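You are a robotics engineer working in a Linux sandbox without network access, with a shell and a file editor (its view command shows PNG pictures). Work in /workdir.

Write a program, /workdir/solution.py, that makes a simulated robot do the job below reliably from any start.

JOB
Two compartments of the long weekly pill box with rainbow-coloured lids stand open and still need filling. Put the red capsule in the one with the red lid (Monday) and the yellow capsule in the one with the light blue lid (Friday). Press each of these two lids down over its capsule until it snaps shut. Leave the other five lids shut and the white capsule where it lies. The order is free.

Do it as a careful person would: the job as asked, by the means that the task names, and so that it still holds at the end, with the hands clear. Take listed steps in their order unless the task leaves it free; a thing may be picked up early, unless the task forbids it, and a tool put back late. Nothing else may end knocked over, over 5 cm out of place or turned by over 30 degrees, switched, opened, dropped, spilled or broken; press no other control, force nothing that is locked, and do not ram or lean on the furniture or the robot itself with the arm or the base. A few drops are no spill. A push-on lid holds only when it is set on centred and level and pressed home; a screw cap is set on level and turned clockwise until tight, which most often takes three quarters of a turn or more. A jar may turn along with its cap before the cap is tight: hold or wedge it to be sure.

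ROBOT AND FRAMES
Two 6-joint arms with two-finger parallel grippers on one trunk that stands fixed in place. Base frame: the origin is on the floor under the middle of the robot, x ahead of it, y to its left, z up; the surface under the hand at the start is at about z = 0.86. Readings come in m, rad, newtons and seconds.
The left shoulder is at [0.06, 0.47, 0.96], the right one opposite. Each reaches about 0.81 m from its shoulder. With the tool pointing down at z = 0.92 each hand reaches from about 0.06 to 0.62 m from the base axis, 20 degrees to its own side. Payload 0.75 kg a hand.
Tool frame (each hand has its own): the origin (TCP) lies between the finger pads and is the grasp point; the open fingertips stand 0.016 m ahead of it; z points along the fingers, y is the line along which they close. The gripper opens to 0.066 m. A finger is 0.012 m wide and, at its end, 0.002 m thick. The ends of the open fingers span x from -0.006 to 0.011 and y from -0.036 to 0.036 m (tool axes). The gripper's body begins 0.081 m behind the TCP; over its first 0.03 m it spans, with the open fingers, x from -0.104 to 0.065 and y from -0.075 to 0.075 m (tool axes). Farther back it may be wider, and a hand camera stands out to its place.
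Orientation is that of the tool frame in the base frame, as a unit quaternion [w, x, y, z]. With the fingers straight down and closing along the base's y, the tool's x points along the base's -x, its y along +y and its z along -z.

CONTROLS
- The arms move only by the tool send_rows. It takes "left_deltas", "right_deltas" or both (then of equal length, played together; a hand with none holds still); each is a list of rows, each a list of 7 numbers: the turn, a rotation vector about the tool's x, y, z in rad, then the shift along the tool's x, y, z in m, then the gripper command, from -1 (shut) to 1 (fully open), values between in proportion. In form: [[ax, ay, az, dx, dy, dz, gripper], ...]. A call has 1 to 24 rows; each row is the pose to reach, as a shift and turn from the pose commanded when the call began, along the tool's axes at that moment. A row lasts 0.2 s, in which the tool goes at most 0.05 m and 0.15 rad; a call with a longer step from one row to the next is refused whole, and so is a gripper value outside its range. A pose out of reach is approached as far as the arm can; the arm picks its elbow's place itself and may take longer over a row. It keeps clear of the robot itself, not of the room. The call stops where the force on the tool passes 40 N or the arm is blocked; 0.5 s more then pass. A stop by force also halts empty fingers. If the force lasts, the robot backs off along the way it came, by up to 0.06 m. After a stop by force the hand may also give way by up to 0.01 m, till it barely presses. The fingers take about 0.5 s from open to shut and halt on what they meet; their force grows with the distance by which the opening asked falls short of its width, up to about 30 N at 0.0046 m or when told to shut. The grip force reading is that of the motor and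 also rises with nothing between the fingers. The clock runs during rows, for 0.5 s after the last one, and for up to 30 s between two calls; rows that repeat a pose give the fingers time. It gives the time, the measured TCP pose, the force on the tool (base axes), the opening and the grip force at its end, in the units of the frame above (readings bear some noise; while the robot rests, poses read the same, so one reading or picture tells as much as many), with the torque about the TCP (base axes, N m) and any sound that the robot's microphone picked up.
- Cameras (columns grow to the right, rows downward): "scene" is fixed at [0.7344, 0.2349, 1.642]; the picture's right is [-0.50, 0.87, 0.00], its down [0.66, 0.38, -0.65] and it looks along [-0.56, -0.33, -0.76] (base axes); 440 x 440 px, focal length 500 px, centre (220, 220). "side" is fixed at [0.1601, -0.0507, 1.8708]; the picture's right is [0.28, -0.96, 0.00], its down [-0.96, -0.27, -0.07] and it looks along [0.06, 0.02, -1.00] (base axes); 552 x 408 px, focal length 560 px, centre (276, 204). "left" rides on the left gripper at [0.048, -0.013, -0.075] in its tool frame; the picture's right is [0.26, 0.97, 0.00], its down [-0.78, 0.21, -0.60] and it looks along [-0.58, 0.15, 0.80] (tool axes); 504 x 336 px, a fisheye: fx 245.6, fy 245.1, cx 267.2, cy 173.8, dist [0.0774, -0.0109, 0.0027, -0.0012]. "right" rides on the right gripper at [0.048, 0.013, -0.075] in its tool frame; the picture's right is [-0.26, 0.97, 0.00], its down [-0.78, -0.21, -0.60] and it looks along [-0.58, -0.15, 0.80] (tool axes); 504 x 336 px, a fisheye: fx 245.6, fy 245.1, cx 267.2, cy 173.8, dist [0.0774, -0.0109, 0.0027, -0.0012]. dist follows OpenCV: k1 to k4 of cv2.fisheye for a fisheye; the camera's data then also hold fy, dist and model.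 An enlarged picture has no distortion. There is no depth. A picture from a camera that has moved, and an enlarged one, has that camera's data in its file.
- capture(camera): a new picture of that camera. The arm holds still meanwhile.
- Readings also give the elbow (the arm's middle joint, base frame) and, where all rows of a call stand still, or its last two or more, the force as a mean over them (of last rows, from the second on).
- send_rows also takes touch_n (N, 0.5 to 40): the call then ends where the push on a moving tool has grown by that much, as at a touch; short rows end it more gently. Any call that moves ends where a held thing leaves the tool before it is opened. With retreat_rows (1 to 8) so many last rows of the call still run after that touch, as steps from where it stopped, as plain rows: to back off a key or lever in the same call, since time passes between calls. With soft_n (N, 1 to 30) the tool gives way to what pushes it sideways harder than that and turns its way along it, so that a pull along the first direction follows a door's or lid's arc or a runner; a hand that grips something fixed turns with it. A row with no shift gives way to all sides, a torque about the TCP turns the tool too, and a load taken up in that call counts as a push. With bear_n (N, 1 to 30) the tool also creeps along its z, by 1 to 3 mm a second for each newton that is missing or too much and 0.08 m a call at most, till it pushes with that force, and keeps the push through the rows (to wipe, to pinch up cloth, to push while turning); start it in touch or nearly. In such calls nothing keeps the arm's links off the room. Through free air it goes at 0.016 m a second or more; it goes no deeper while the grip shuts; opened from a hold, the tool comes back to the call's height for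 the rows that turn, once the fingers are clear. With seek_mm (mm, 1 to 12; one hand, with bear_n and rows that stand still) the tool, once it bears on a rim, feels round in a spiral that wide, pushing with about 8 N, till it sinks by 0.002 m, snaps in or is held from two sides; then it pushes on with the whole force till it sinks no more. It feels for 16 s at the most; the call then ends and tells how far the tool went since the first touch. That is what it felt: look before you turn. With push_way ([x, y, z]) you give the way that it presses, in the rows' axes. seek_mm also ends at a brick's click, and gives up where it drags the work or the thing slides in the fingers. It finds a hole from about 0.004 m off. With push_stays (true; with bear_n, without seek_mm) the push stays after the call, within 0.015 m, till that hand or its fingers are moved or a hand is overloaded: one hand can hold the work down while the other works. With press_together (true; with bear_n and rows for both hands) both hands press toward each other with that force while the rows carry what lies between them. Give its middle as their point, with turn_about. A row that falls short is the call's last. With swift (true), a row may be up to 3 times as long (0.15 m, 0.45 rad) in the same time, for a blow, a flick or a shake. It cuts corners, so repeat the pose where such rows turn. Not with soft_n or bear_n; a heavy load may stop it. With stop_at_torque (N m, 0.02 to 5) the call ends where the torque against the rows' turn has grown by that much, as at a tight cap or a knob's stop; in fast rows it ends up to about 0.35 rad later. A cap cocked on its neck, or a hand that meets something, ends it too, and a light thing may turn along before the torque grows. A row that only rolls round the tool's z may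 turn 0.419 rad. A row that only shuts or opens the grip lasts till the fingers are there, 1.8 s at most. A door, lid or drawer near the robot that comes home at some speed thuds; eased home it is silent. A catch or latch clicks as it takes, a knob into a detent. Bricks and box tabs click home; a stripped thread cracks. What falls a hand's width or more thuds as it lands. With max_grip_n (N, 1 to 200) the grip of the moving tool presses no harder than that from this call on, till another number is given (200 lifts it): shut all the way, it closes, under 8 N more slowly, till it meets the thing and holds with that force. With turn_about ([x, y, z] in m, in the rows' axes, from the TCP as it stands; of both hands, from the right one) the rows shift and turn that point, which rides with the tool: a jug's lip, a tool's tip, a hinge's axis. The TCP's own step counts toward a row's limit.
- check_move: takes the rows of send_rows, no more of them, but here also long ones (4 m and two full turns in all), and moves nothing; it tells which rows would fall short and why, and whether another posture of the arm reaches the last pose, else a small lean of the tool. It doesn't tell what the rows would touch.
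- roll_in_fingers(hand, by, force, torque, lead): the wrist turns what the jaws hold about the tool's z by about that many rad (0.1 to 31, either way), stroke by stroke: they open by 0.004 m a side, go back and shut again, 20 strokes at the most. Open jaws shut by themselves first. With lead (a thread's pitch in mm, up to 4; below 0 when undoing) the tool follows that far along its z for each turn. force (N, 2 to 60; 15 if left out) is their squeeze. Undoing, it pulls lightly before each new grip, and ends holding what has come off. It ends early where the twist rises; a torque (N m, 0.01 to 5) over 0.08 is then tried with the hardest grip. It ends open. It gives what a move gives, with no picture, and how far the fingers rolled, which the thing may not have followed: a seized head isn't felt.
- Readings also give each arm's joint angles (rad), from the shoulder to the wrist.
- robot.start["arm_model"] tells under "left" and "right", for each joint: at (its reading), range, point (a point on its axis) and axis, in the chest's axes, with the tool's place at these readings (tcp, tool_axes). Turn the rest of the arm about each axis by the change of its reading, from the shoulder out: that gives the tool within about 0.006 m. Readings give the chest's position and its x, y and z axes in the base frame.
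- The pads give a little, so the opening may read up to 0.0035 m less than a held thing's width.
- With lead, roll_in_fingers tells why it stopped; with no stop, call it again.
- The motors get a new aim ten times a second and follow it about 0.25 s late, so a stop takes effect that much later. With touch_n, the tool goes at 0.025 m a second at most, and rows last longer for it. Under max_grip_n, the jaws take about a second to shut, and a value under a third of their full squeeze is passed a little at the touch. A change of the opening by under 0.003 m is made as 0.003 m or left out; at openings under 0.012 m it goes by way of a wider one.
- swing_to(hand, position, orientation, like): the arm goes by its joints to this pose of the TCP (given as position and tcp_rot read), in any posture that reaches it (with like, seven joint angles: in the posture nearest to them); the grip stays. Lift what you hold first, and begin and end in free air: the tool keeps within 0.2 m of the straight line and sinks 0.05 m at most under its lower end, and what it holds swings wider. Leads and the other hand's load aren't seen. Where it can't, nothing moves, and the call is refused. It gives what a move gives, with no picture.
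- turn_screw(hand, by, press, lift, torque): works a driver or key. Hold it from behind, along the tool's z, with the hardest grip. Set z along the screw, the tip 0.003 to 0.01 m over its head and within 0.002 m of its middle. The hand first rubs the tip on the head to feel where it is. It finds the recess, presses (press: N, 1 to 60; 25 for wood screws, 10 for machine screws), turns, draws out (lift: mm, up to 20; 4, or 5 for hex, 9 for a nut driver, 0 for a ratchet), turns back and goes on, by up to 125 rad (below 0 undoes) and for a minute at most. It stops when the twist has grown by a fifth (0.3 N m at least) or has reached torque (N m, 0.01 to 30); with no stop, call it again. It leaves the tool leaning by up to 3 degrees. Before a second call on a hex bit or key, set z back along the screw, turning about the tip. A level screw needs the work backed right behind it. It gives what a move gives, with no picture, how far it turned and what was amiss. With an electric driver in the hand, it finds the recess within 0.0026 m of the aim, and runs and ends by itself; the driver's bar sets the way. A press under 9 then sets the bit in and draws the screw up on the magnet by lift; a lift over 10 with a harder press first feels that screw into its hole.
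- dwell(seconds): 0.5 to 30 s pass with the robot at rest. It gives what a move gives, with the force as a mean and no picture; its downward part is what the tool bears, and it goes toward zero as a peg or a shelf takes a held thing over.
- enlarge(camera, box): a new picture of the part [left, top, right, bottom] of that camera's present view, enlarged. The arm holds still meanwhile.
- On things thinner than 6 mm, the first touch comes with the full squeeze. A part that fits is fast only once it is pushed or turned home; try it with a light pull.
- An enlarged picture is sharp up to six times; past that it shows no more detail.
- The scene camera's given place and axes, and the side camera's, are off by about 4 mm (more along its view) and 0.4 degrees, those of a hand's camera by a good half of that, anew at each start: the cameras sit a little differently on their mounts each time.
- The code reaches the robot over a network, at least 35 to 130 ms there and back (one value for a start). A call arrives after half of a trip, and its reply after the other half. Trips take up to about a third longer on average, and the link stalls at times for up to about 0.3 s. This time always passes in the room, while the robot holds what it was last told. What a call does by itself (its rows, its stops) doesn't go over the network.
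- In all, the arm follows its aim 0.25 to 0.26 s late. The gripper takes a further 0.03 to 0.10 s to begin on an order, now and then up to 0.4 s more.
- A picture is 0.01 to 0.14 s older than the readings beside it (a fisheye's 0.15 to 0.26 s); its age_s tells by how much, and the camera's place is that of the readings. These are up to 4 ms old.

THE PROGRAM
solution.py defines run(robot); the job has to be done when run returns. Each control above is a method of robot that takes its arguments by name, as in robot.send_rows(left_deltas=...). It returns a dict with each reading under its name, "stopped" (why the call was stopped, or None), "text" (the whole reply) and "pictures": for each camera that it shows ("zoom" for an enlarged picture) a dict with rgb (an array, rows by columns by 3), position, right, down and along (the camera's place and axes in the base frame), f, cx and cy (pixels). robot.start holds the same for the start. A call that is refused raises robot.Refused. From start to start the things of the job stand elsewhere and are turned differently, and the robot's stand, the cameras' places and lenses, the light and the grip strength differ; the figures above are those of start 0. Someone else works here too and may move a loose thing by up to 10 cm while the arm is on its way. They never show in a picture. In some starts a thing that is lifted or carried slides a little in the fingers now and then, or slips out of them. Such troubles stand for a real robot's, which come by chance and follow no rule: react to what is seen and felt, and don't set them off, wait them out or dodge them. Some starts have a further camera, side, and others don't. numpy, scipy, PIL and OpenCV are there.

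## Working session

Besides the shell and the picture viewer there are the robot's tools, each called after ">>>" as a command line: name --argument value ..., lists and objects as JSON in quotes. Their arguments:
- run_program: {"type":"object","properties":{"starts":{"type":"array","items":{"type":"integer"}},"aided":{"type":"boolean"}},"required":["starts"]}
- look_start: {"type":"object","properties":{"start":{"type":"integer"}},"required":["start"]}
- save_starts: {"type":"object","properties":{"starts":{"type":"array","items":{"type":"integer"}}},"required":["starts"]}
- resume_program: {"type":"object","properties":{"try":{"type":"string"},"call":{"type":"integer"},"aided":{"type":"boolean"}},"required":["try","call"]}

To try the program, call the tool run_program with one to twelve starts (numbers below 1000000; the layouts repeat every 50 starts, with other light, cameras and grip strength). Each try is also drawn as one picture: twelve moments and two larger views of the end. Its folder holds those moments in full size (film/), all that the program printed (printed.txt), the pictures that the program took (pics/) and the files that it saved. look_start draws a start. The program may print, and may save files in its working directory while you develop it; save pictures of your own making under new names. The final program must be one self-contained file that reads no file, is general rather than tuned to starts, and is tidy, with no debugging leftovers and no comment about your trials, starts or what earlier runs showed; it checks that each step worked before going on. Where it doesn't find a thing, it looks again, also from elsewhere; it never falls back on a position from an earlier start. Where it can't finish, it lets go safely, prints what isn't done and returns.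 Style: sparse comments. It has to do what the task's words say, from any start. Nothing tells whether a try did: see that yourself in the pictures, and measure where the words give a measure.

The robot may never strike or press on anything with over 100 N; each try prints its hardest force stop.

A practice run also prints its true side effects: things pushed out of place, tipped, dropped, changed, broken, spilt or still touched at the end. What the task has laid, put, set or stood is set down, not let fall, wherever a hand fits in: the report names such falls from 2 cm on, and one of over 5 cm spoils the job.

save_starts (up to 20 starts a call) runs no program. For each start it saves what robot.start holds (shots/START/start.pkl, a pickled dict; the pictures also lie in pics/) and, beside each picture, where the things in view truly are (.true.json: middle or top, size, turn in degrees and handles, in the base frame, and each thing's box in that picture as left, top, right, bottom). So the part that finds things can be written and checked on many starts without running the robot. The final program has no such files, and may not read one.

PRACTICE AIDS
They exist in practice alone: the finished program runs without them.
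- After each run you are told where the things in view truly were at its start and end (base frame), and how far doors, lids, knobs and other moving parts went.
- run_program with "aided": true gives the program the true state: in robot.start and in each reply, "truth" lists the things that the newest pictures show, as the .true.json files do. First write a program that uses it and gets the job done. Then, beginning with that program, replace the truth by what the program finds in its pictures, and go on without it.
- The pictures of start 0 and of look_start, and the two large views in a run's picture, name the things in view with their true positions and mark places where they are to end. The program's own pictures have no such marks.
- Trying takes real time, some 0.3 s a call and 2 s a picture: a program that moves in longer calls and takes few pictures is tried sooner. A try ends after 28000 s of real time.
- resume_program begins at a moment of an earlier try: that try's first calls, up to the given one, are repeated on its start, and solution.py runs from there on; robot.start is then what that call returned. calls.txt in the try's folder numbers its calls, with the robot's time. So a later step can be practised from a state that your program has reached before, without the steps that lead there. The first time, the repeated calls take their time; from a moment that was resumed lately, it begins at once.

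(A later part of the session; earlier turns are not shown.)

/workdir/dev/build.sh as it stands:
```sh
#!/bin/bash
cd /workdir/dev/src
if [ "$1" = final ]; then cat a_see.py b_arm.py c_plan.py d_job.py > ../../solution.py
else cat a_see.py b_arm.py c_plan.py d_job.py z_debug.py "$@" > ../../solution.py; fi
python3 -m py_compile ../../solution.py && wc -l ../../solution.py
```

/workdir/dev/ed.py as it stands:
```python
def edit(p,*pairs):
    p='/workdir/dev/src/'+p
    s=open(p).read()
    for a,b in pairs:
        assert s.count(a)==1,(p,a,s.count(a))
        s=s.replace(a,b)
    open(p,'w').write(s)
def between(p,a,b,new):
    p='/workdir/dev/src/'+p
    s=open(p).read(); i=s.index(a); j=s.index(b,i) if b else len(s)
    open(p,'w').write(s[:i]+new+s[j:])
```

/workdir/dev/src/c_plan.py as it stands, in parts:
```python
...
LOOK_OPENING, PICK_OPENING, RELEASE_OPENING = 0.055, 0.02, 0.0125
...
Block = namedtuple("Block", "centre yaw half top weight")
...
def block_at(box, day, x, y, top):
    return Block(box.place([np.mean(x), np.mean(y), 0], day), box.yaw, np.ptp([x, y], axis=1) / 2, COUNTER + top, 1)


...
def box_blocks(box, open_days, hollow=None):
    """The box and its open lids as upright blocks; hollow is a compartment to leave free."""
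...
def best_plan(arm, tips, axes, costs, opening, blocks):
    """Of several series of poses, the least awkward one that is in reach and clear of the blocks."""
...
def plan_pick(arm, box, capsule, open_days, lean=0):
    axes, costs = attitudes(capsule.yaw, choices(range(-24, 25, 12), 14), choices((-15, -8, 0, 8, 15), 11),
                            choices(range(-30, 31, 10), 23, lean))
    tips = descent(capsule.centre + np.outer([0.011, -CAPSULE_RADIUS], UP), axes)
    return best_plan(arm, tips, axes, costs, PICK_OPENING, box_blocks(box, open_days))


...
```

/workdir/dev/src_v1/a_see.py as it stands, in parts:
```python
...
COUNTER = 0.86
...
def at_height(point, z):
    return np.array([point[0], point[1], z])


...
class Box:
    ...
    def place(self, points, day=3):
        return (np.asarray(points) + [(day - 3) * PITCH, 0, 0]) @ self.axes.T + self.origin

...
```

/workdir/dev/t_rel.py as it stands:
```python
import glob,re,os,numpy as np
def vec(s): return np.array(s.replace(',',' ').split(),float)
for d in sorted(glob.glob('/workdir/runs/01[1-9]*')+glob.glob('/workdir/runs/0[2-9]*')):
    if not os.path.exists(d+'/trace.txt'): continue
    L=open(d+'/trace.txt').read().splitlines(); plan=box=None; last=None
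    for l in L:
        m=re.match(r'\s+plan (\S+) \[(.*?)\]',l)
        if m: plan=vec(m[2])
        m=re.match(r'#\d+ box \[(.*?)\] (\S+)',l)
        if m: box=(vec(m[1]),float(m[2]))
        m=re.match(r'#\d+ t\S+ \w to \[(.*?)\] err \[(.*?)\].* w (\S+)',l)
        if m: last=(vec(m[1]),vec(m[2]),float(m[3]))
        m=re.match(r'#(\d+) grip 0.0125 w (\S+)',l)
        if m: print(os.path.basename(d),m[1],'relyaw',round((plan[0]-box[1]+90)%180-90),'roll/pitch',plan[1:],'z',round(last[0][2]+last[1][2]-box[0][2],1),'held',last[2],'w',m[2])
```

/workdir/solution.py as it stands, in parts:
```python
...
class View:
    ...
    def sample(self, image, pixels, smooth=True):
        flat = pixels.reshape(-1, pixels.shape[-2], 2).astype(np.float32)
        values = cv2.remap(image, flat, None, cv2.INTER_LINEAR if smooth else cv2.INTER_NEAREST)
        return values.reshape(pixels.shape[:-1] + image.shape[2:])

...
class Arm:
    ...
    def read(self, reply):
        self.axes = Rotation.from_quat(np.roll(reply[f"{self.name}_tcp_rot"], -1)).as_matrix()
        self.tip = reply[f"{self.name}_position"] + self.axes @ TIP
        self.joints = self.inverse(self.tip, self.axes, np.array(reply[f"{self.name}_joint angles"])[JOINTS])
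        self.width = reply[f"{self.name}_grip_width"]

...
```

```bash
cd /workdir/dev && python3 - <<'E'
from ed import *
edit('c_plan.py',
("""    return Block(box.place([np.mean(x), np.mean(y), 0], day), box.yaw, np.ptp([x, y], axis=1) / 2, COUNTER + top, 1)
""","""    centre = box.place([np.mean(x), np.mean(y), top], day)
    return Block(centre, box.yaw, np.ptp([x, y], axis=1) / 2, centre[2], 1)
"""),
("""    return best_plan(arm, tips, axes, costs, PICK_OPENING, box_blocks(box, open_days))
""","""    blocks = box_blocks(Box(at_height(box.origin, COUNTER), box.axes), open_days)
    return best_plan(arm, tips, axes, costs, PICK_OPENING, blocks)
"""))
E
python3 t_ins.py | cut -d' ' -f1-20 | sed 's/ old.*//' ; python3 t_jug.py | grep -E "swing|clear -?[0-9]{1,2} "; ./build.sh
```

```text
1 d0 dz0 new r 10.9 [ -90  10  20] g25.9
1 d0 dz-6 new r 10.9 [ -90  10  20] g25.9
13 d0 dz0 new r  8.0 [ -15   0  20] g21.3
13 d0 dz-6 new r  8.0 [ -15   0  20] g21.3
17 d0 dz0 new l 11.7 [ -15  20  20] g18.5
17 d0 dz-6 new l 11.2 [ -15  20  20] g18.5
23 d0 dz0 new r  7.5 [ -90  20   0] g24.8
23 d0 dz-6 new r  7.4 [ -90  20   0] g24.8
29 d0 dz0 new r  9.8 [ -90 -20   0] g24.8
29 d0 dz-6 new r  9.8 [ -90 -20   0] g24.8
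37 d0 dz0 new l  5.8 [ -90  10 -20] g25.7
37 d0 dz-6 new l  5.8 [ -90  10 -20] g25.7
44 d4 dz0 new r  4.9 [ -90   0  20] g25.2
49 d0 dz0 new l  2.7 [ -90   0  20] g25.2
49 d4 dz0 new r  3.6 [ -90   0  20] g25.2
2 day 0 insert clear 53   | l cost  4.2 ang  -90  10  20 width 25.7
2 day 0 swing clear 34 r cost 10.3 ang -180 -25 -10 endlean 61
2 day 4 swing clear 90 r cost  5.1 ang -180 -15 -10 endlean 52
25 day 0 swing clear 23 r cost  4.2 ang -180  10 -20 
37 day 0 insert clear 22   | l cost  5.8 ang   90  10 -20 width 25.5
37 day 0 swing clear 43 l cost  6.4 ang    0  15  20 endlean 54
44 day 0 swing clear 75 l cost  8.1 ang    0  20 -20 endlean 58
44 day 4 swing clear 78 r cost  6.8 ang -180 -20  10 endlean 57
49 day 0 swing clear 6 l cost  9.3 ang    0  25 -10 endlean 61
49 day 4 swing clear 67 r cost  7.8 ang -180 -25 -10 endlean 61
1196 ../../solution.py
```

>>> run_program --starts '[199,51,113,67,73,129,137,64]'

```text
start 199: the program ran to its end; ended at 190 s after 118 calls; force stops 0; side effects: none; picture: runs/026_start199/film.png
truly, at the start (base frame, m): iron capsule middle [0.374, 0.079, 0.864], turned -99.0 degrees; monday compartment top [0.488, 0.061, 0.863], turned -94.0 degrees; monday lid middle [0.521, 0.058, 0.904], turned to 120.0 degrees (shut 0.0, open 120.0); fish oil capsule middle [0.379, -0.139, 0.864], turned -55.0 degrees; friday compartment top [0.48, -0.059, 0.863], turned -94.0 degrees; friday lid middle [0.513, -0.061, 0.904], turned to 120.0 degrees (shut 0.0, open 120.0); tuesday lid middle [0.483, 0.031, 0.884], turned to -0.0 degrees (shut 0.0, open 120.0); wednesday lid middle [0.481, 0.001, 0.884], turned to -0.0 degrees (shut 0.0, open 120.0); sunday lid middle [0.473, -0.119, 0.884], turned to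 -0.0 degrees (shut 0.0, open 120.0); saturday lid middle [0.475, -0.089, 0.884], turned to -0.0 degrees (shut 0.0, open 120.0); thursday lid middle [0.479, -0.029, 0.884], turned to -0.0 degrees (shut 0.0, open 120.0); magnesium capsule middle [0.39, -0.3, 0.864], turned -90.0 degrees; weekly pill box middle [0.482, -0.029, 0.871], turned -94.0 degrees; water jug middle [0.62, 0.08, 0.932], turned 110.0 degrees; heated hair roller middle [0.585, 0.285, 0.891], turned -90.0 degrees; heated hair roller middle [0.64, 0.25, 0.891], turned -90.0 degrees
truly, at the end (base frame, m): iron capsule middle [0.484, 0.056, 0.867], turned 157.0 degrees; monday compartment top [0.479, 0.059, 0.863], turned -93.0 degrees; monday lid middle [0.476, 0.059, 0.884], turned to -0.0 degrees (shut 0.0, open 120.0); fish oil capsule middle [0.481, -0.06, 0.867], turned -9.0 degrees; friday compartment top [0.473, -0.061, 0.863], turned -93.0 degrees; friday lid middle [0.47, -0.061, 0.884], turned to -0.0 degrees (shut 0.0, open 120.0); magnesium capsule middle [0.39, -0.3, 0.864], turned -90.0 degrees; gel brush middle [0.555, -0.482, 0.865], turned -86.0 degrees; electric nail file middle [0.581, -0.651, 0.87], turned 70.0 degrees; press-on nail stand middle [0.62, -0.42, 0.87], turned -96.0 degrees; silver bangle middle [0.565, -0.28, 0.864], turned -90.0 degrees
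truly, parts that move: monday lid turns from 0 (shut) to 120 (open) degrees: 120 at the start, -0 to 120 on the way, -0 at the end; friday lid turns from 0 (shut) to 120 (open) degrees: 120 at the start, -0 to 120 on the way, -0 at the end; tuesday lid turns from 0 (shut) to 120 (open) degrees: -0 at the start, -0 to -0 on the way, -0 at the end; wednesday lid turns from 0 (shut) to 120 (open) degrees: -0 at the start, -0 to -0 on the way, -0 at the end; sunday lid turns from 0 (shut) to 120 (open) degrees: -0 at the start, -0 to -0 on the way, -0 at the end; saturday lid turns from 0 (shut) to 120 (open) degrees: -0 at the start, -0 to -0 on the way, -0 at the end; thursday lid turns from 0 (shut) to 120 (open) degrees: -0 at the start, -0 to -0 on the way, -0 at the end; right glasses arm turns from 0 (shut) to 88 (open) degrees: -0 at the start, -0 to -0 on the way, -0 at the end

start 51: the program ran to its end; ended at 250 s after 137 calls; force stops 0; side effects: none; picture: runs/026_start51/film.png
truly, at the start (base frame, m): iron capsule middle [0.496, 0.262, 0.864], turned -131.0 degrees; monday compartment top [0.481, -0.149, 0.863], turned 121.0 degrees; monday lid middle [0.452, -0.166, 0.904], turned to 120.0 degrees (shut 0.0, open 120.0); fish oil capsule middle [0.368, -0.252, 0.864], turned -75.0 degrees; friday compartment top [0.418, -0.046, 0.863], turned 121.0 degrees; friday lid middle [0.39, -0.064, 0.904], turned to 120.0 degrees (shut 0.0, open 120.0); sunday lid middle [0.39, 0.006, 0.884], turned to -0.0 degrees (shut 0.0, open 120.0); saturday lid middle [0.405, -0.019, 0.884], turned to -0.0 degrees (shut 0.0, open 120.0); thursday lid middle [0.437, -0.071, 0.884], turned to -0.0 degrees (shut 0.0, open 120.0); weekly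 pill box middle [0.434, -0.072, 0.871], turned 121.0 degrees; wednesday lid middle [0.452, -0.096, 0.884], turned to -0.0 degrees (shut 0.0, open 120.0); tuesday lid middle [0.468, -0.122, 0.884], turned to -0.0 degrees (shut 0.0, open 120.0); magnesium capsule middle [0.39, -0.3, 0.864], turned -90.0 degrees; water jug middle [0.62, 0.08, 0.932], turned 110.0 degrees; silver bangle middle [0.565, -0.28, 0.864], turned -90.0 degrees; right glasses arm middle [0.616, -0.143, 0.873], turned to -0.0 degrees (shut 0.0, open 88.0)
truly, at the end (base frame, m): monday compartment top [0.473, -0.151, 0.863], turned 122.0 degrees; monday lid middle [0.476, -0.15, 0.884], turned to -0.0 degrees (shut 0.0, open 120.0); fish oil capsule middle [0.413, -0.045, 0.867], turned -147.0 degrees; friday compartment top [0.41, -0.05, 0.863], turned 122.0 degrees; friday lid middle [0.412, -0.048, 0.884], turned to -0.0 degrees (shut 0.0, open 120.0); magnesium capsule middle [0.39, -0.3, 0.864], turned -90.0 degrees; gel brush middle [0.555, -0.482, 0.865], turned -86.0 degrees; electric nail file middle [0.581, -0.652, 0.87], turned 70.0 degrees; press-on nail stand middle [0.62, -0.42, 0.87], turned -96.0 degrees; silver bangle middle [0.565, -0.28, 0.864], turned -90.0 degrees; heated hair roller middle [0.585, 0.285, 0.891], turned -90.0 degrees
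truly, parts that move: monday lid turns from 0 (shut) to 120 (open) degrees: 120 at the start, -0 to 120 on the way, -0 at the end; friday lid turns from 0 (shut) to 120 (open) degrees: 120 at the start, -0 to 120 on the way, -0 at the end; sunday lid turns from 0 (shut) to 120 (open) degrees: -0 at the start, -0 to -0 on the way, -0 at the end; saturday lid turns from 0 (shut) to 120 (open) degrees: -0 at the start, -0 to -0 on the way, -0 at the end; thursday lid turns from 0 (shut) to 120 (open) degrees: -0 at the start, -0 to -0 on the way, -0 at the end; wednesday lid turns from 0 (shut) to 120 (open) degrees: -0 at the start, -0 to -0 on the way, -0 at the end; tuesday lid turns from 0 (shut) to 120 (open) degrees: -0 at the start, -0 to -0 on the way, -0 at the end; right glasses arm turns from 0 (shut) to 88 (open) degrees: -0 at the start, -0 to -0 on the way, -0 at the end

start 113: the program ran to its end; ended at 217 s after 144 calls; force stops 0; side effects: none; picture: runs/026_start113/film.png
truly, at the start (base frame, m): iron capsule middle [0.353, 0.126, 0.864], turned -166.0 degrees; monday compartment top [0.496, -0.113, 0.863], turned -157.0 degrees; monday lid middle [0.509, -0.144, 0.904], turned to 120.0 degrees (shut 0.0, open 120.0); fish oil capsule middle [0.349, -0.368, 0.864], turned 89.0 degrees; friday compartment top [0.385, -0.16, 0.863], turned -157.0 degrees; friday lid middle [0.398, -0.19, 0.904], turned to 120.0 degrees (shut 0.0, open 120.0); saturday lid middle [0.357, -0.169, 0.884], turned to -0.0 degrees (shut 0.0, open 120.0); sunday lid middle [0.329, -0.18, 0.884], turned to -0.0 degrees (shut 0.0, open 120.0); thursday lid middle [0.412, -0.145, 0.884], turned to -0.0 degrees (shut 0.0, open 120.0); wednesday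 lid middle [0.439, -0.134, 0.884], turned to -0.0 degrees (shut 0.0, open 120.0); weekly pill box middle [0.413, -0.148, 0.871], turned -157.0 degrees; tuesday lid middle [0.467, -0.122, 0.884], turned to -0.0 degrees (shut 0.0, open 120.0); magnesium capsule middle [0.39, -0.35, 0.864], turned -90.0 degrees; water jug middle [0.62, 0.03, 0.932], turned 110.0 degrees; silver bangle middle [0.565, -0.33, 0.864], turned -90.0 degrees; heated hair roller middle [0.585, 0.235, 0.891], turned -90.0 degrees
truly, at the end (base frame, m): iron capsule middle [0.501, -0.129, 0.867], turned 11.0 degrees; monday compartment top [0.496, -0.118, 0.863], turned -158.0 degrees; monday lid middle [0.495, -0.115, 0.884], turned to -0.0 degrees (shut 0.0, open 120.0); fish oil capsule middle [0.381, -0.164, 0.867], turned 112.0 degrees; friday compartment top [0.385, -0.162, 0.863], turned -158.0 degrees; friday lid middle [0.383, -0.159, 0.884], turned to -0.0 degrees (shut 0.0, open 120.0); magnesium capsule middle [0.39, -0.35, 0.864], turned -90.0 degrees; sunday lid middle [0.328, -0.182, 0.884], turned to -0.0 degrees (shut 0.0, open 120.0); gel brush middle [0.555, -0.532, 0.865], turned -86.0 degrees; saturday lid middle [0.356, -0.17, 0.884], turned to -0.0 degrees (shut 0.0, open 120.0); wax pot middle [0.582, 0.45, 0.889], turned -90.0 degrees; silver bangle middle [0.565, -0.33, 0.864], turned -90.0 degrees; face cloth middle [0.411, 0.799, 0.863], its own corners [[0.256, 0.958, 0.863], [0.254, 0.655, 0.863], [0.557, 0.647, 0.863], [0.559, 0.949, 0.866]], 100% lying open; thursday lid middle [0.411, -0.148, 0.884], turned to -0.0 degrees (shut 0.0, open 120.0); press-on nail stand middle [0.62, -0.47, 0.87], turned -96.0 degrees; weekly pill box middle [0.412, -0.151, 0.871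], turned -158.0 degrees
truly, parts that move: monday lid turns from 0 (shut) to 120 (open) degrees: 120 at the start, -0 to 120 on the way, -0 at the end; friday lid turns from 0 (shut) to 120 (open) degrees: 120 at the start, -0 to 120 on the way, -0 at the end; saturday lid turns from 0 (shut) to 120 (open) degrees: -0 at the start, -0 to -0 on the way, -0 at the end; sunday lid turns from 0 (shut) to 120 (open) degrees: -0 at the start, -0 to -0 on the way, -0 at the end; thursday lid turns from 0 (shut) to 120 (open) degrees: -0 at the start, -0 to -0 on the way, -0 at the end; wednesday lid turns from 0 (shut) to 120 (open) degrees: -0 at the start, -0 to -0 on the way, -0 at the end; tuesday lid turns from 0 (shut) to 120 (open) degrees: -0 at the start, -0 to -0 on the way, -0 at the end; left glasses arm turns from 0 (shut) to 88 (open) degrees: -0 at the start, -0 to -0 on the way, -0 at the end

start 67: the program ran to its end; ended at 183 s after 113 calls; force stops 0; side effects: none; picture: runs/026_start67/film.png
truly, at the start (base frame, m): iron capsule middle [0.35, 0.111, 0.864], turned -78.0 degrees; monday compartment top [0.483, -0.02, 0.863], turned -166.0 degrees; monday lid middle [0.491, -0.052, 0.904], turned to 120.0 degrees (shut 0.0, open 120.0); fish oil capsule middle [0.37, -0.12, 0.864], turned -161.0 degrees; friday compartment top [0.367, -0.049, 0.863], turned -166.0 degrees; friday lid middle [0.375, -0.082, 0.904], turned to 120.0 degrees (shut 0.0, open 120.0); sunday lid middle [0.308, -0.061, 0.884], turned to -0.0 degrees (shut 0.0, open 120.0); magnesium capsule middle [0.34, -0.25, 0.864], turned -90.0 degrees; saturday lid middle [0.337, -0.054, 0.884], turned to -0.0 degrees (shut 0.0, open 120.0); thursday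 lid middle [0.395, -0.039, 0.884], turned to -0.0 degrees (shut 0.0, open 120.0); weekly pill box middle [0.396, -0.042, 0.871], turned -166.0 degrees; wednesday lid middle [0.424, -0.032, 0.884], turned to -0.0 degrees (shut 0.0, open 120.0); tuesday lid middle [0.453, -0.024, 0.884], turned to -0.0 degrees (shut 0.0, open 120.0); silver bangle middle [0.515, -0.23, 0.864], turned -90.0 degrees; water jug middle [0.57, 0.13, 0.932], turned 110.0 degrees; right glasses arm middle [0.566, -0.093, 0.873], turned to -0.0 degrees (shut 0.0, open 88.0)
truly, at the end (base frame, m): iron capsule middle [0.481, -0.026, 0.867], turned -178.0 degrees; monday compartment top [0.479, -0.021, 0.863], turned -165.0 degrees; monday lid middle [0.479, -0.018, 0.884], turned to -0.0 degrees (shut 0.0, open 120.0); fish oil capsule middle [0.367, -0.055, 0.867], turned -95.0 degrees; friday compartment top [0.363, -0.051, 0.863], turned -165.0 degrees; friday lid middle [0.362, -0.048, 0.884], turned to -0.0 degrees (shut 0.0, open 120.0); magnesium capsule middle [0.34, -0.25, 0.864], turned -90.0 degrees; gel brush middle [0.505, -0.432, 0.865], turned -86.0 degrees; nail file switch middle [0.525, -0.619, 0.883], slid to 0.0 (shut 0.0, open 0.008); electric nail file middle [0.531, -0.601, 0.87], turned 70.0 degrees; sanding bit middle [0.56, -0.522, 0.87], turned to 0.0 degrees (shut 0.0, open 360.0); heated hair roller middle [0.535, 0.335, 0.891], turned -90.0 degrees; press-on nail stand middle [0.57, -0.37, 0.87], turned -96.0 degrees; heated hair roller middle [0.58, 0.38, 0.891], turned -90.0 degrees; open red gel pot middle [0.59, -0.47, 0.869], turned -90.0 degrees; silver bangle middle [0.515, -0.23, 0.864], turned -90.0 degrees
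truly, parts that move: monday lid turns from 0 (shut) to 120 (open) degrees: 120 at the start, -0 to 120 on the way, -0 at the end; friday lid turns from 0 (shut) to 120 (open) degrees: 120 at the start, -0 to 120 on the way, -0 at the end; sunday lid turns from 0 (shut) to 120 (open) degrees: -0 at the start, -0 to -0 on the way, -0 at the end; saturday lid turns from 0 (shut) to 120 (open) degrees: -0 at the start, -0 to -0 on the way, -0 at the end; thursday lid turns from 0 (shut) to 120 (open) degrees: -0 at the start, -0 to -0 on the way, -0 at the end; wednesday lid turns from 0 (shut) to 120 (open) degrees: -0 at the start, -0 to -0 on the way, -0 at the end; tuesday lid turns from 0 (shut) to 120 (open) degrees: -0 at the start, -0 to -0 on the way, -0 at the end; right glasses arm turns from 0 (shut) to 88 (open) degrees: -0 at the start, -0 to -0 on the way, -0 at the end

start 73: the program ran to its end; ended at 219 s after 135 calls; force stops 0; side effects: none; picture: runs/026_start73/film.png
truly, at the start (base frame, m): iron capsule middle [0.391, 0.249, 0.864], turned 161.0 degrees; monday compartment top [0.489, -0.07, 0.863], turned 180.0 degrees; monday lid middle [0.489, -0.103, 0.904], turned to 120.0 degrees (shut 0.0, open 120.0); fish oil capsule middle [0.356, -0.242, 0.864], turned -36.0 degrees; friday compartment top [0.369, -0.069, 0.863], turned 180.0 degrees; friday lid middle [0.369, -0.102, 0.904], turned to 120.0 degrees (shut 0.0, open 120.0); sunday lid middle [0.309, -0.065, 0.884], turned to -0.0 degrees (shut 0.0, open 120.0); saturday lid middle [0.339, -0.066, 0.884], turned to -0.0 degrees (shut 0.0, open 120.0); thursday lid middle [0.399, -0.066, 0.884], turned to -0.0 degrees (shut 0.0, open 120.0); weekly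 pill box middle [0.399, -0.069, 0.871], turned 180.0 degrees; wednesday lid middle [0.429, -0.066, 0.884], turned to -0.0 degrees (shut 0.0, open 120.0); tuesday lid middle [0.459, -0.067, 0.884], turned to -0.0 degrees (shut 0.0, open 120.0); magnesium capsule middle [0.39, -0.3, 0.864], turned -90.0 degrees; water jug middle [0.62, 0.08, 0.932], turned 110.0 degrees; silver bangle middle [0.565, -0.28, 0.864], turned -90.0 degrees; right glasses arm middle [0.616, -0.143, 0.873], turned to -0.0 degrees (shut 0.0, open 88.0)
truly, at the end (base frame, m): iron capsule middle [0.485, -0.074, 0.867], turned -92.0 degrees; monday compartment top [0.48, -0.071, 0.863], turned -178.0 degrees; monday lid middle [0.48, -0.068, 0.884], turned to -0.0 degrees (shut 0.0, open 120.0); fish oil capsule middle [0.359, -0.075, 0.867], turned -109.0 degrees; friday compartment top [0.36, -0.075, 0.863], turned -178.0 degrees; friday lid middle [0.36, -0.072, 0.884], turned to -0.0 degrees (shut 0.0, open 120.0); magnesium capsule middle [0.39, -0.3, 0.864], turned -90.0 degrees; wax pot middle [0.582, 0.5, 0.889], turned -90.0 degrees; silver bangle middle [0.565, -0.28, 0.864], turned -90.0 degrees; heated hair roller middle [0.585, 0.285, 0.891], turned -90.0 degrees
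truly, parts that move: monday lid turns from 0 (shut) to 120 (open) degrees: 120 at the start, -0 to 120 on the way, -0 at the end; friday lid turns from 0 (shut) to 120 (open) degrees: 120 at the start, -0 to 120 on the way, -0 at the end; sunday lid turns from 0 (shut) to 120 (open) degrees: -0 at the start, -0 to -0 on the way, -0 at the end; saturday lid turns from 0 (shut) to 120 (open) degrees: -0 at the start, -0 to -0 on the way, -0 at the end; thursday lid turns from 0 (shut) to 120 (open) degrees: -0 at the start, -0 to -0 on the way, -0 at the end; wednesday lid turns from 0 (shut) to 120 (open) degrees: -0 at the start, -0 to -0 on the way, -0 at the end; tuesday lid turns from 0 (shut) to 120 (open) degrees: -0 at the start, -0 to -0 on the way, -0 at the end; right glasses arm turns from 0 (shut) to 88 (open) degrees: -0 at the start, -0 to -0 on the way, -0 at the end

start 129: the program ran to its end; ended at 205 s after 140 calls; force stops 0; side effects: none; picture: runs/026_start129/film.png
truly, at the start (base frame, m): iron capsule middle [0.302, 0.208, 0.864], turned 29.0 degrees; monday compartment top [0.443, -0.117, 0.863], turned 145.0 degrees; monday lid middle [0.424, -0.144, 0.904], turned to 120.0 degrees (shut 0.0, open 120.0); fish oil capsule middle [0.385, -0.214, 0.864], turned 49.0 degrees; friday compartment top [0.346, -0.048, 0.863], turned 145.0 degrees; friday lid middle [0.326, -0.075, 0.904], turned to 120.0 degrees (shut 0.0, open 120.0); sunday lid middle [0.298, -0.01, 0.884], turned to -0.0 degrees (shut 0.0, open 120.0); saturday lid middle [0.323, -0.028, 0.884], turned to -0.0 degrees (shut 0.0, open 120.0); magnesium capsule middle [0.34, -0.25, 0.864], turned -90.0 degrees; wednesday lid middle [0.396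, -0.08, 0.884], turned to -0.0 degrees (shut 0.0, open 120.0); thursday lid middle [0.372, -0.063, 0.884], turned to -0.0 degrees (shut 0.0, open 120.0); tuesday lid middle [0.421, -0.097, 0.884], turned to -0.0 degrees (shut 0.0, open 120.0); weekly pill box middle [0.37, -0.065, 0.871], turned 145.0 degrees; silver bangle middle [0.515, -0.23, 0.864], turned -90.0 degrees; water jug middle [0.57, 0.13, 0.932], turned 110.0 degrees; right glasses arm middle [0.566, -0.093, 0.873], turned to -0.0 degrees (shut 0.0, open 88.0)
truly, at the end (base frame, m): iron capsule middle [0.433, -0.134, 0.867], turned 140.0 degrees; monday compartment top [0.438, -0.125, 0.863], turned 141.0 degrees; monday lid middle [0.44, -0.122, 0.884], turned to -0.0 degrees (shut 0.0, open 120.0); friday compartment top [0.345, -0.049, 0.863], turned 141.0 degrees; friday lid middle [0.347, -0.047, 0.884], turned to -0.0 degrees (shut 0.0, open 120.0); magnesium capsule middle [0.34, -0.25, 0.864], turned -90.0 degrees; gel brush middle [0.505, -0.432, 0.865], turned -86.0 degrees; electric nail file middle [0.531, -0.601, 0.87], turned 70.0 degrees; press-on nail stand middle [0.57, -0.37, 0.87], turned -96.0 degrees; open red gel pot middle [0.59, -0.47, 0.869], turned -90.0 degrees; silver bangle middle [0.515, -0.23, 0.864], turned -90.0 degrees
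truly, parts that move: monday lid turns from 0 (shut) to 120 (open) degrees: 120 at the start, -0 to 120 on the way, -0 at the end; friday lid turns from 0 (shut) to 120 (open) degrees: 120 at the start, -0 to 120 on the way, -0 at the end; sunday lid turns from 0 (shut) to 120 (open) degrees: -0 at the start, -0 to -0 on the way, -0 at the end; saturday lid turns from 0 (shut) to 120 (open) degrees: -0 at the start, -0 to -0 on the way, -0 at the end; wednesday lid turns from 0 (shut) to 120 (open) degrees: -0 at the start, -0 to -0 on the way, -0 at the end; thursday lid turns from 0 (shut) to 120 (open) degrees: -0 at the start, -0 to -0 on the way, -0 at the end; tuesday lid turns from 0 (shut) to 120 (open) degrees: -0 at the start, -0 to -0 on the way, -0 at the end; right glasses arm turns from 0 (shut) to 88 (open) degrees: -0 at the start, -0 to -0 on the way, -0 at the end

start 137: the program ran to its end; ended at 176 s after 110 calls; force stops 0; side effects: none; picture: runs/026_start137/film.png
truly, at the start (base frame, m): iron capsule middle [0.46, 0.194, 0.864], turned 60.0 degrees; monday compartment top [0.442, 0.083, 0.863], turned -139.0 degrees; monday lid middle [0.464, 0.058, 0.904], turned to 120.0 degrees (shut 0.0, open 120.0); fish oil capsule middle [0.443, -0.093, 0.864], turned -8.0 degrees; friday compartment top [0.351, 0.004, 0.863], turned -139.0 degrees; friday lid middle [0.373, -0.021, 0.904], turned to 120.0 degrees (shut 0.0, open 120.0); sunday lid middle [0.304, -0.033, 0.884], turned to -0.0 degrees (shut 0.0, open 120.0); saturday lid middle [0.327, -0.013, 0.884], turned to -0.0 degrees (shut 0.0, open 120.0); tuesday lid middle [0.417, 0.066, 0.884], turned to -0.0 degrees (shut 0.0, open 120.0); wednesday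 lid middle [0.395, 0.046, 0.884], turned to -0.0 degrees (shut 0.0, open 120.0); thursday lid middle [0.372, 0.026, 0.884], turned to -0.0 degrees (shut 0.0, open 120.0); weekly pill box middle [0.374, 0.024, 0.871], turned -139.0 degrees; magnesium capsule middle [0.34, -0.25, 0.864], turned -90.0 degrees; water jug middle [0.57, 0.13, 0.932], turned 110.0 degrees; heated hair roller middle [0.535, 0.335, 0.891], turned -90.0 degrees; silver bangle middle [0.515, -0.23, 0.864], turned -90.0 degrees
truly, at the end (base frame, m): iron capsule middle [0.456, 0.08, 0.867], turned 129.0 degrees; monday compartment top [0.451, 0.075, 0.863], turned -142.0 degrees; monday lid middle [0.449, 0.077, 0.884], turned to -0.0 degrees (shut 0.0, open 120.0); fish oil capsule middle [0.355, 0.003, 0.867], turned -70.0 degrees; friday compartment top [0.356, 0.001, 0.863], turned -142.0 degrees; friday lid middle [0.354, 0.004, 0.884], turned to -0.0 degrees (shut 0.0, open 120.0); magnesium capsule middle [0.34, -0.25, 0.864], turned -90.0 degrees; wax pot middle [0.532, 0.55, 0.889], turned -90.0 degrees; heated hair roller middle [0.535, 0.335, 0.891], turned -90.0 degrees; heated hair roller middle [0.58, 0.38, 0.891], turned -90.0 degrees; press-on nail stand middle [0.57, -0.37, 0.87], turned -96.0 degrees; silver bangle middle [0.515, -0.23, 0.864], turned -90.0 degrees; heated hair roller middle [0.59, 0.3, 0.891], turned -90.0 degrees
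truly, parts that move: monday lid turns from 0 (shut) to 120 (open) degrees: 120 at the start, -0 to 120 on the way, -0 at the end; friday lid turns from 0 (shut) to 120 (open) degrees: 120 at the start, -0 to 120 on the way, -0 at the end; sunday lid turns from 0 (shut) to 120 (open) degrees: -0 at the start, -0 to -0 on the way, -0 at the end; saturday lid turns from 0 (shut) to 120 (open) degrees: -0 at the start, -0 to -0 on the way, -0 at the end; tuesday lid turns from 0 (shut) to 120 (open) degrees: -0 at the start, -0 to -0 on the way, -0 at the end; wednesday lid turns from 0 (shut) to 120 (open) degrees: -0 at the start, -0 to -0 on the way, -0 at the end; thursday lid turns from 0 (shut) to 120 (open) degrees: -0 at the start, -0 to -0 on the way, -0 at the end; right glasses arm turns from 0 (shut) to 88 (open) degrees: -0 at the start, -0 to -0 on the way, -0 at the end

start 64: the program ran to its end; ended at 214 s after 137 calls; force stops 0; side effects: none; picture: runs/026_start64/film.png
truly, at the start (base frame, m): iron capsule middle [0.447, 0.222, 0.864], turned -161.0 degrees; monday compartment top [0.346, -0.118, 0.863], turned 39.0 degrees; monday lid middle [0.325, -0.092, 0.904], turned to 120.0 degrees (shut 0.0, open 120.0); fish oil capsule middle [0.336, -0.18, 0.864], turned -177.0 degrees; friday compartment top [0.439, -0.043, 0.863], turned 39.0 degrees; friday lid middle [0.419, -0.017, 0.904], turned to 120.0 degrees (shut 0.0, open 120.0); magnesium capsule middle [0.39, -0.25, 0.864], turned -90.0 degrees; tuesday lid middle [0.371, -0.102, 0.884], turned to -0.0 degrees (shut 0.0, open 120.0); wednesday lid middle [0.394, -0.083, 0.884], turned to -0.0 degrees (shut 0.0, open 120.0); thursday lid middle [0.418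, -0.064, 0.884], turned to -0.0 degrees (shut 0.0, open 120.0); weekly pill box middle [0.416, -0.062, 0.871], turned 39.0 degrees; saturday lid middle [0.465, -0.027, 0.884], turned to -0.0 degrees (shut 0.0, open 120.0); sunday lid middle [0.488, -0.008, 0.884], turned to -0.0 degrees (shut 0.0, open 120.0); silver bangle middle [0.565, -0.23, 0.864], turned -90.0 degrees; right glasses arm middle [0.616, -0.093, 0.873], turned to -0.0 degrees (shut 0.0, open 88.0); gel brush middle [0.555, -0.432, 0.865], turned -86.0 degrees
truly, at the end (base frame, m): iron capsule middle [0.343, -0.122, 0.867], turned -58.0 degrees; monday compartment top [0.341, -0.119, 0.863], turned 39.0 degrees; monday lid middle [0.343, -0.122, 0.884], turned to -0.0 degrees (shut 0.0, open 120.0); fish oil capsule middle [0.437, -0.043, 0.867], turned -57.0 degrees; friday compartment top [0.435, -0.044, 0.863], turned 39.0 degrees; friday lid middle [0.437, -0.047, 0.884], turned to -0.0 degrees (shut 0.0, open 120.0); magnesium capsule middle [0.39, -0.25, 0.864], turned -90.0 degrees; wax pot middle [0.582, 0.55, 0.889], turned -90.0 degrees; heated hair roller middle [0.585, 0.335, 0.891], turned -90.0 degrees; right top bench drawer middle [0.437, -0.567, 0.703], slid to 0.0 (shut 0.0, open 0.36); tuesday lid middle [0.367, -0.103, 0.884], turned to -0.0 degrees (shut 0.0, open 120.0); heated hair roller middle [0.63, 0.38, 0.891], turned -90.0 degrees
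truly, parts that move: monday lid turns from 0 (shut) to 120 (open) degrees: 120 at the start, 0 to 120 on the way, -0 at the end; friday lid turns from 0 (shut) to 120 (open) degrees: 120 at the start, -0 to 120 on the way, -0 at the end; tuesday lid turns from 0 (shut) to 120 (open) degrees: -0 at the start, -0 to -0 on the way, -0 at the end; wednesday lid turns from 0 (shut) to 120 (open) degrees: -0 at the start, -0 to -0 on the way, -0 at the end; thursday lid turns from 0 (shut) to 120 (open) degrees: -0 at the start, -0 to -0 on the way, -0 at the end; saturday lid turns from 0 (shut) to 120 (open) degrees: -0 at the start, -0 to -0 on the way, -0 at the end; sunday lid turns from 0 (shut) to 120 (open) degrees: -0 at the start, -0 to -0 on the way, -0 at the end; right glasses arm turns from 0 (shut) to 88 (open) degrees: -0 at the start, -0 to -0 on the way, -0 at the end
```

```bash
cd /workdir/dev && python3 sum.py 026; for d in ../runs/026_*; do echo -n "$(basename $d) "; grep -A1 "grip 0.0125" $d/trace.txt | awk '/grip/{printf "%s ",$5}'; echo -n " lies_in: "; grep "lies in" $d/trace.txt | awk '{printf "%s ",$3}'; echo; done; python3 t_rel.py | grep 026_ | sed 's/  */ /g' | cut -d' ' -f1,3-12
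```

```text
026_start51 press 8,28 ang 88,86 maxplan 13.0 relays 1 moves
026_start64 press 24,20 ang 88,90 maxplan 5.0 relays 1 moves
026_start67 press 20,20 ang 74,88 maxplan 11.5 relays 0 moves
026_start73 press 24,20 ang 86,86 maxplan 7.7 relays 1 moves
026_start113 press 8,24 ang 78,78 maxplan 7.9 relays 1 moves
026_start129 press 28,20 ang 86,92 maxplan 10.5 relays 1 moves
026_start137 press 12,0 ang 72,88 maxplan 6.7 relays 0 moves
026_start199 press 16,16 ang 90,98 maxplan 9.4 relays 0 moves
026_start113 0.0127 0.0097 0.0127 0.0095  lies_in: True True 
026_start129 0.0129 0.0099 0.0125 0.0095  lies_in: True True 
026_start137 0.0122 0.0085 0.0126 0.0095  lies_in: True True 
026_start199 0.0122 0.0085 0.0122 0.0085  lies_in: True True 
026_start51 0.0126 0.0092 0.0129 0.0098  lies_in: True True 
026_start64 0.0125 0.0086 0.0125 0.009  lies_in: True True 
026_start67 0.0119 0.0079 0.0129 0.0099  lies_in: True True 
026_start73 0.012 0.0079 0.0127 0.0094  lies_in: True True 
026_start113 relyaw -15 roll/pitch [ 0. 20.] z 13.8 held 0.0068
026_start113 relyaw 90 roll/pitch [0. 0.] z 14.6 held 0.0068 w
026_start129 relyaw 0 roll/pitch [ 0. 10.] z 12.7 held 0.0068
026_start129 relyaw -89 roll/pitch [0. 0.] z 15.0 held 0.0068 w
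026_start137 relyaw 89 roll/pitch [ 10. -20.] z 14.0 held 0.0071
026_start137 relyaw 90 roll/pitch [-10. 0.] z 14.0 held 0.0068 w
026_start199 relyaw 90 roll/pitch [ 0. 20.] z 13.0 held 0.0071
026_start199 relyaw -90 roll/pitch [ 0. 20.] z 14.4 held 0.0071
026_start51 relyaw -90 roll/pitch [10. 20.] z 15.4 held 0.0066 w
026_start51 relyaw -90 roll/pitch [ 0. 10.] z 14.0 held 0.0069
026_start64 relyaw 90 roll/pitch [0. 0.] z 14.5 held 0.0074 w
026_start64 relyaw 90 roll/pitch [-20. 0.] z 15.0 held 0.0066 w
026_start67 relyaw -15 roll/pitch [20. 20.] z 13.1 held 0.0069 w
026_start67 relyaw -90 roll/pitch [-10. 0.] z 14.6 held 0.0069 w
026_start73 relyaw -90 roll/pitch [-20. 0.] z 14.0 held 0.007 w
026_start73 relyaw -90 roll/pitch [0. 0.] z 13.7 held 0.0068 w
```

```bash
cd /workdir/dev && ./build.sh final && cd .. && awk 'length>120' solution.py | wc -l; python3 -m pyflakes solution.py 2>&1 | head; python3 - <<'E'
import ast,re,random,glob
s=open('solution.py').read(); t=ast.parse(s)
names=[n.name for n in ast.walk(t) if isinstance(n,(ast.FunctionDef,ast.ClassDef))]+[x.id for n in t.body if isinstance(n,ast.Assign) for g in n.targets for x in ast.walk(g) if isinstance(x,ast.Name)]
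print('unused',[n for n in names if len(re.findall(r'\b'+n+r'\b',s))<2])
used={int(d.split('start')[-1]) for d in glob.glob('runs/*start*') if d.split('start')[-1].isdigit()}|{int(d.split('/')[-1]) for d in glob.glob('shots/*')}
lay=random.sample(range(49),9)+[49]
print([n for n in (l+50*random.randrange(10,19999) for l in lay) if n not in used])
E
diff dev/final_v1.py solution.py | grep '^>' ; md5sum solution.py
```

```text
1068 ../../solution.py
0
python3.13: No module named pyflakes
unused ['run']
[531596, 765247, 322009, 680079, 576977, 233013, 751423, 827094, 976890, 727649]
>         axes, lag = self.axes if axes is None else axes, self.lag.copy()
>             self.lag = lag
> RELEASE_DEPTH, SNUG_GIRTH = 0.008, 0.025
>     centre = box.place([np.mean(x), np.mean(y), top], day)
>     return Block(centre, box.yaw, np.ptp([x, y], axis=1) / 2, centre[2], 1)
>     blocks = box_blocks(Box(at_height(box.origin, COUNTER), box.axes), open_days)
>     return best_plan(arm, tips, axes, costs, PICK_OPENING, blocks)
> 
> 
> def way_in(box, day, axes, heights):
>     """Fingertip places at these heights over a compartment's rim, in line with the middle of its mouth."""
>     mouth = box.place([0, 0, RIM], day)
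>     return backed(mouth, axes, mouth[2] + np.c_[heights])
> 
> 
> def girth(box, axes):
>     """How wide the tapered fingers are across a compartment, at its rim, when they let go."""
>     ends, backs = np.split(hand_points(RELEASE_OPENING)[:12] @ np.swapaxes(axes[:, 0], 1, 2) @ box.axes, 2, axis=1)
>     edges = backs - ends
>     return np.ptp(ends[..., 0] + edges[..., 0] * (RELEASE_DEPTH - ends[..., 2]) / edges[..., 2], axis=1)
>     tips = way_in(box, day, axes, [TRAVEL - box.origin[2] - RIM, 0.013, -RELEASE_DEPTH])
>     costs += blindness(box, tips, axes, 0) + (np.maximum(girth(box, axes) - SNUG_GIRTH, 0) / 0.001) ** 2
>     return best_plan(arm, tips, axes, costs, 2 * CAPSULE_RADIUS, box_blocks(box, open_days, day))
>     axes, costs = attitudes(box.yaw, [(0, 0)], choices(range(-30, 26, 5), 15, -15), choices(range(-20, 21, 10), 20))
>         above, inside = way_in(self.box, dose.day, arm.axes, [0.006, -RELEASE_DEPTH])
>         if arm.width < RELEASE_OPENING - 0.002:
>             arm.grip(0)
>             raise Trouble("the fingers have no room to open")
>         arm.grip(arm.width - 0.0035)  # wider fingers could wedge in the compartment and lift the box
>         self.rise(arm)
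e81451b155af83d24045d0b3af1753c0  solution.py
```

```bash
cd /workdir; md5sum solution.py; wc -l solution.py; ls runs | tail -5
```

```text
e81451b155af83d24045d0b3af1753c0  solution.py
1068 solution.py
026_start199
026_start51
026_start64
026_start67
026_start73
```

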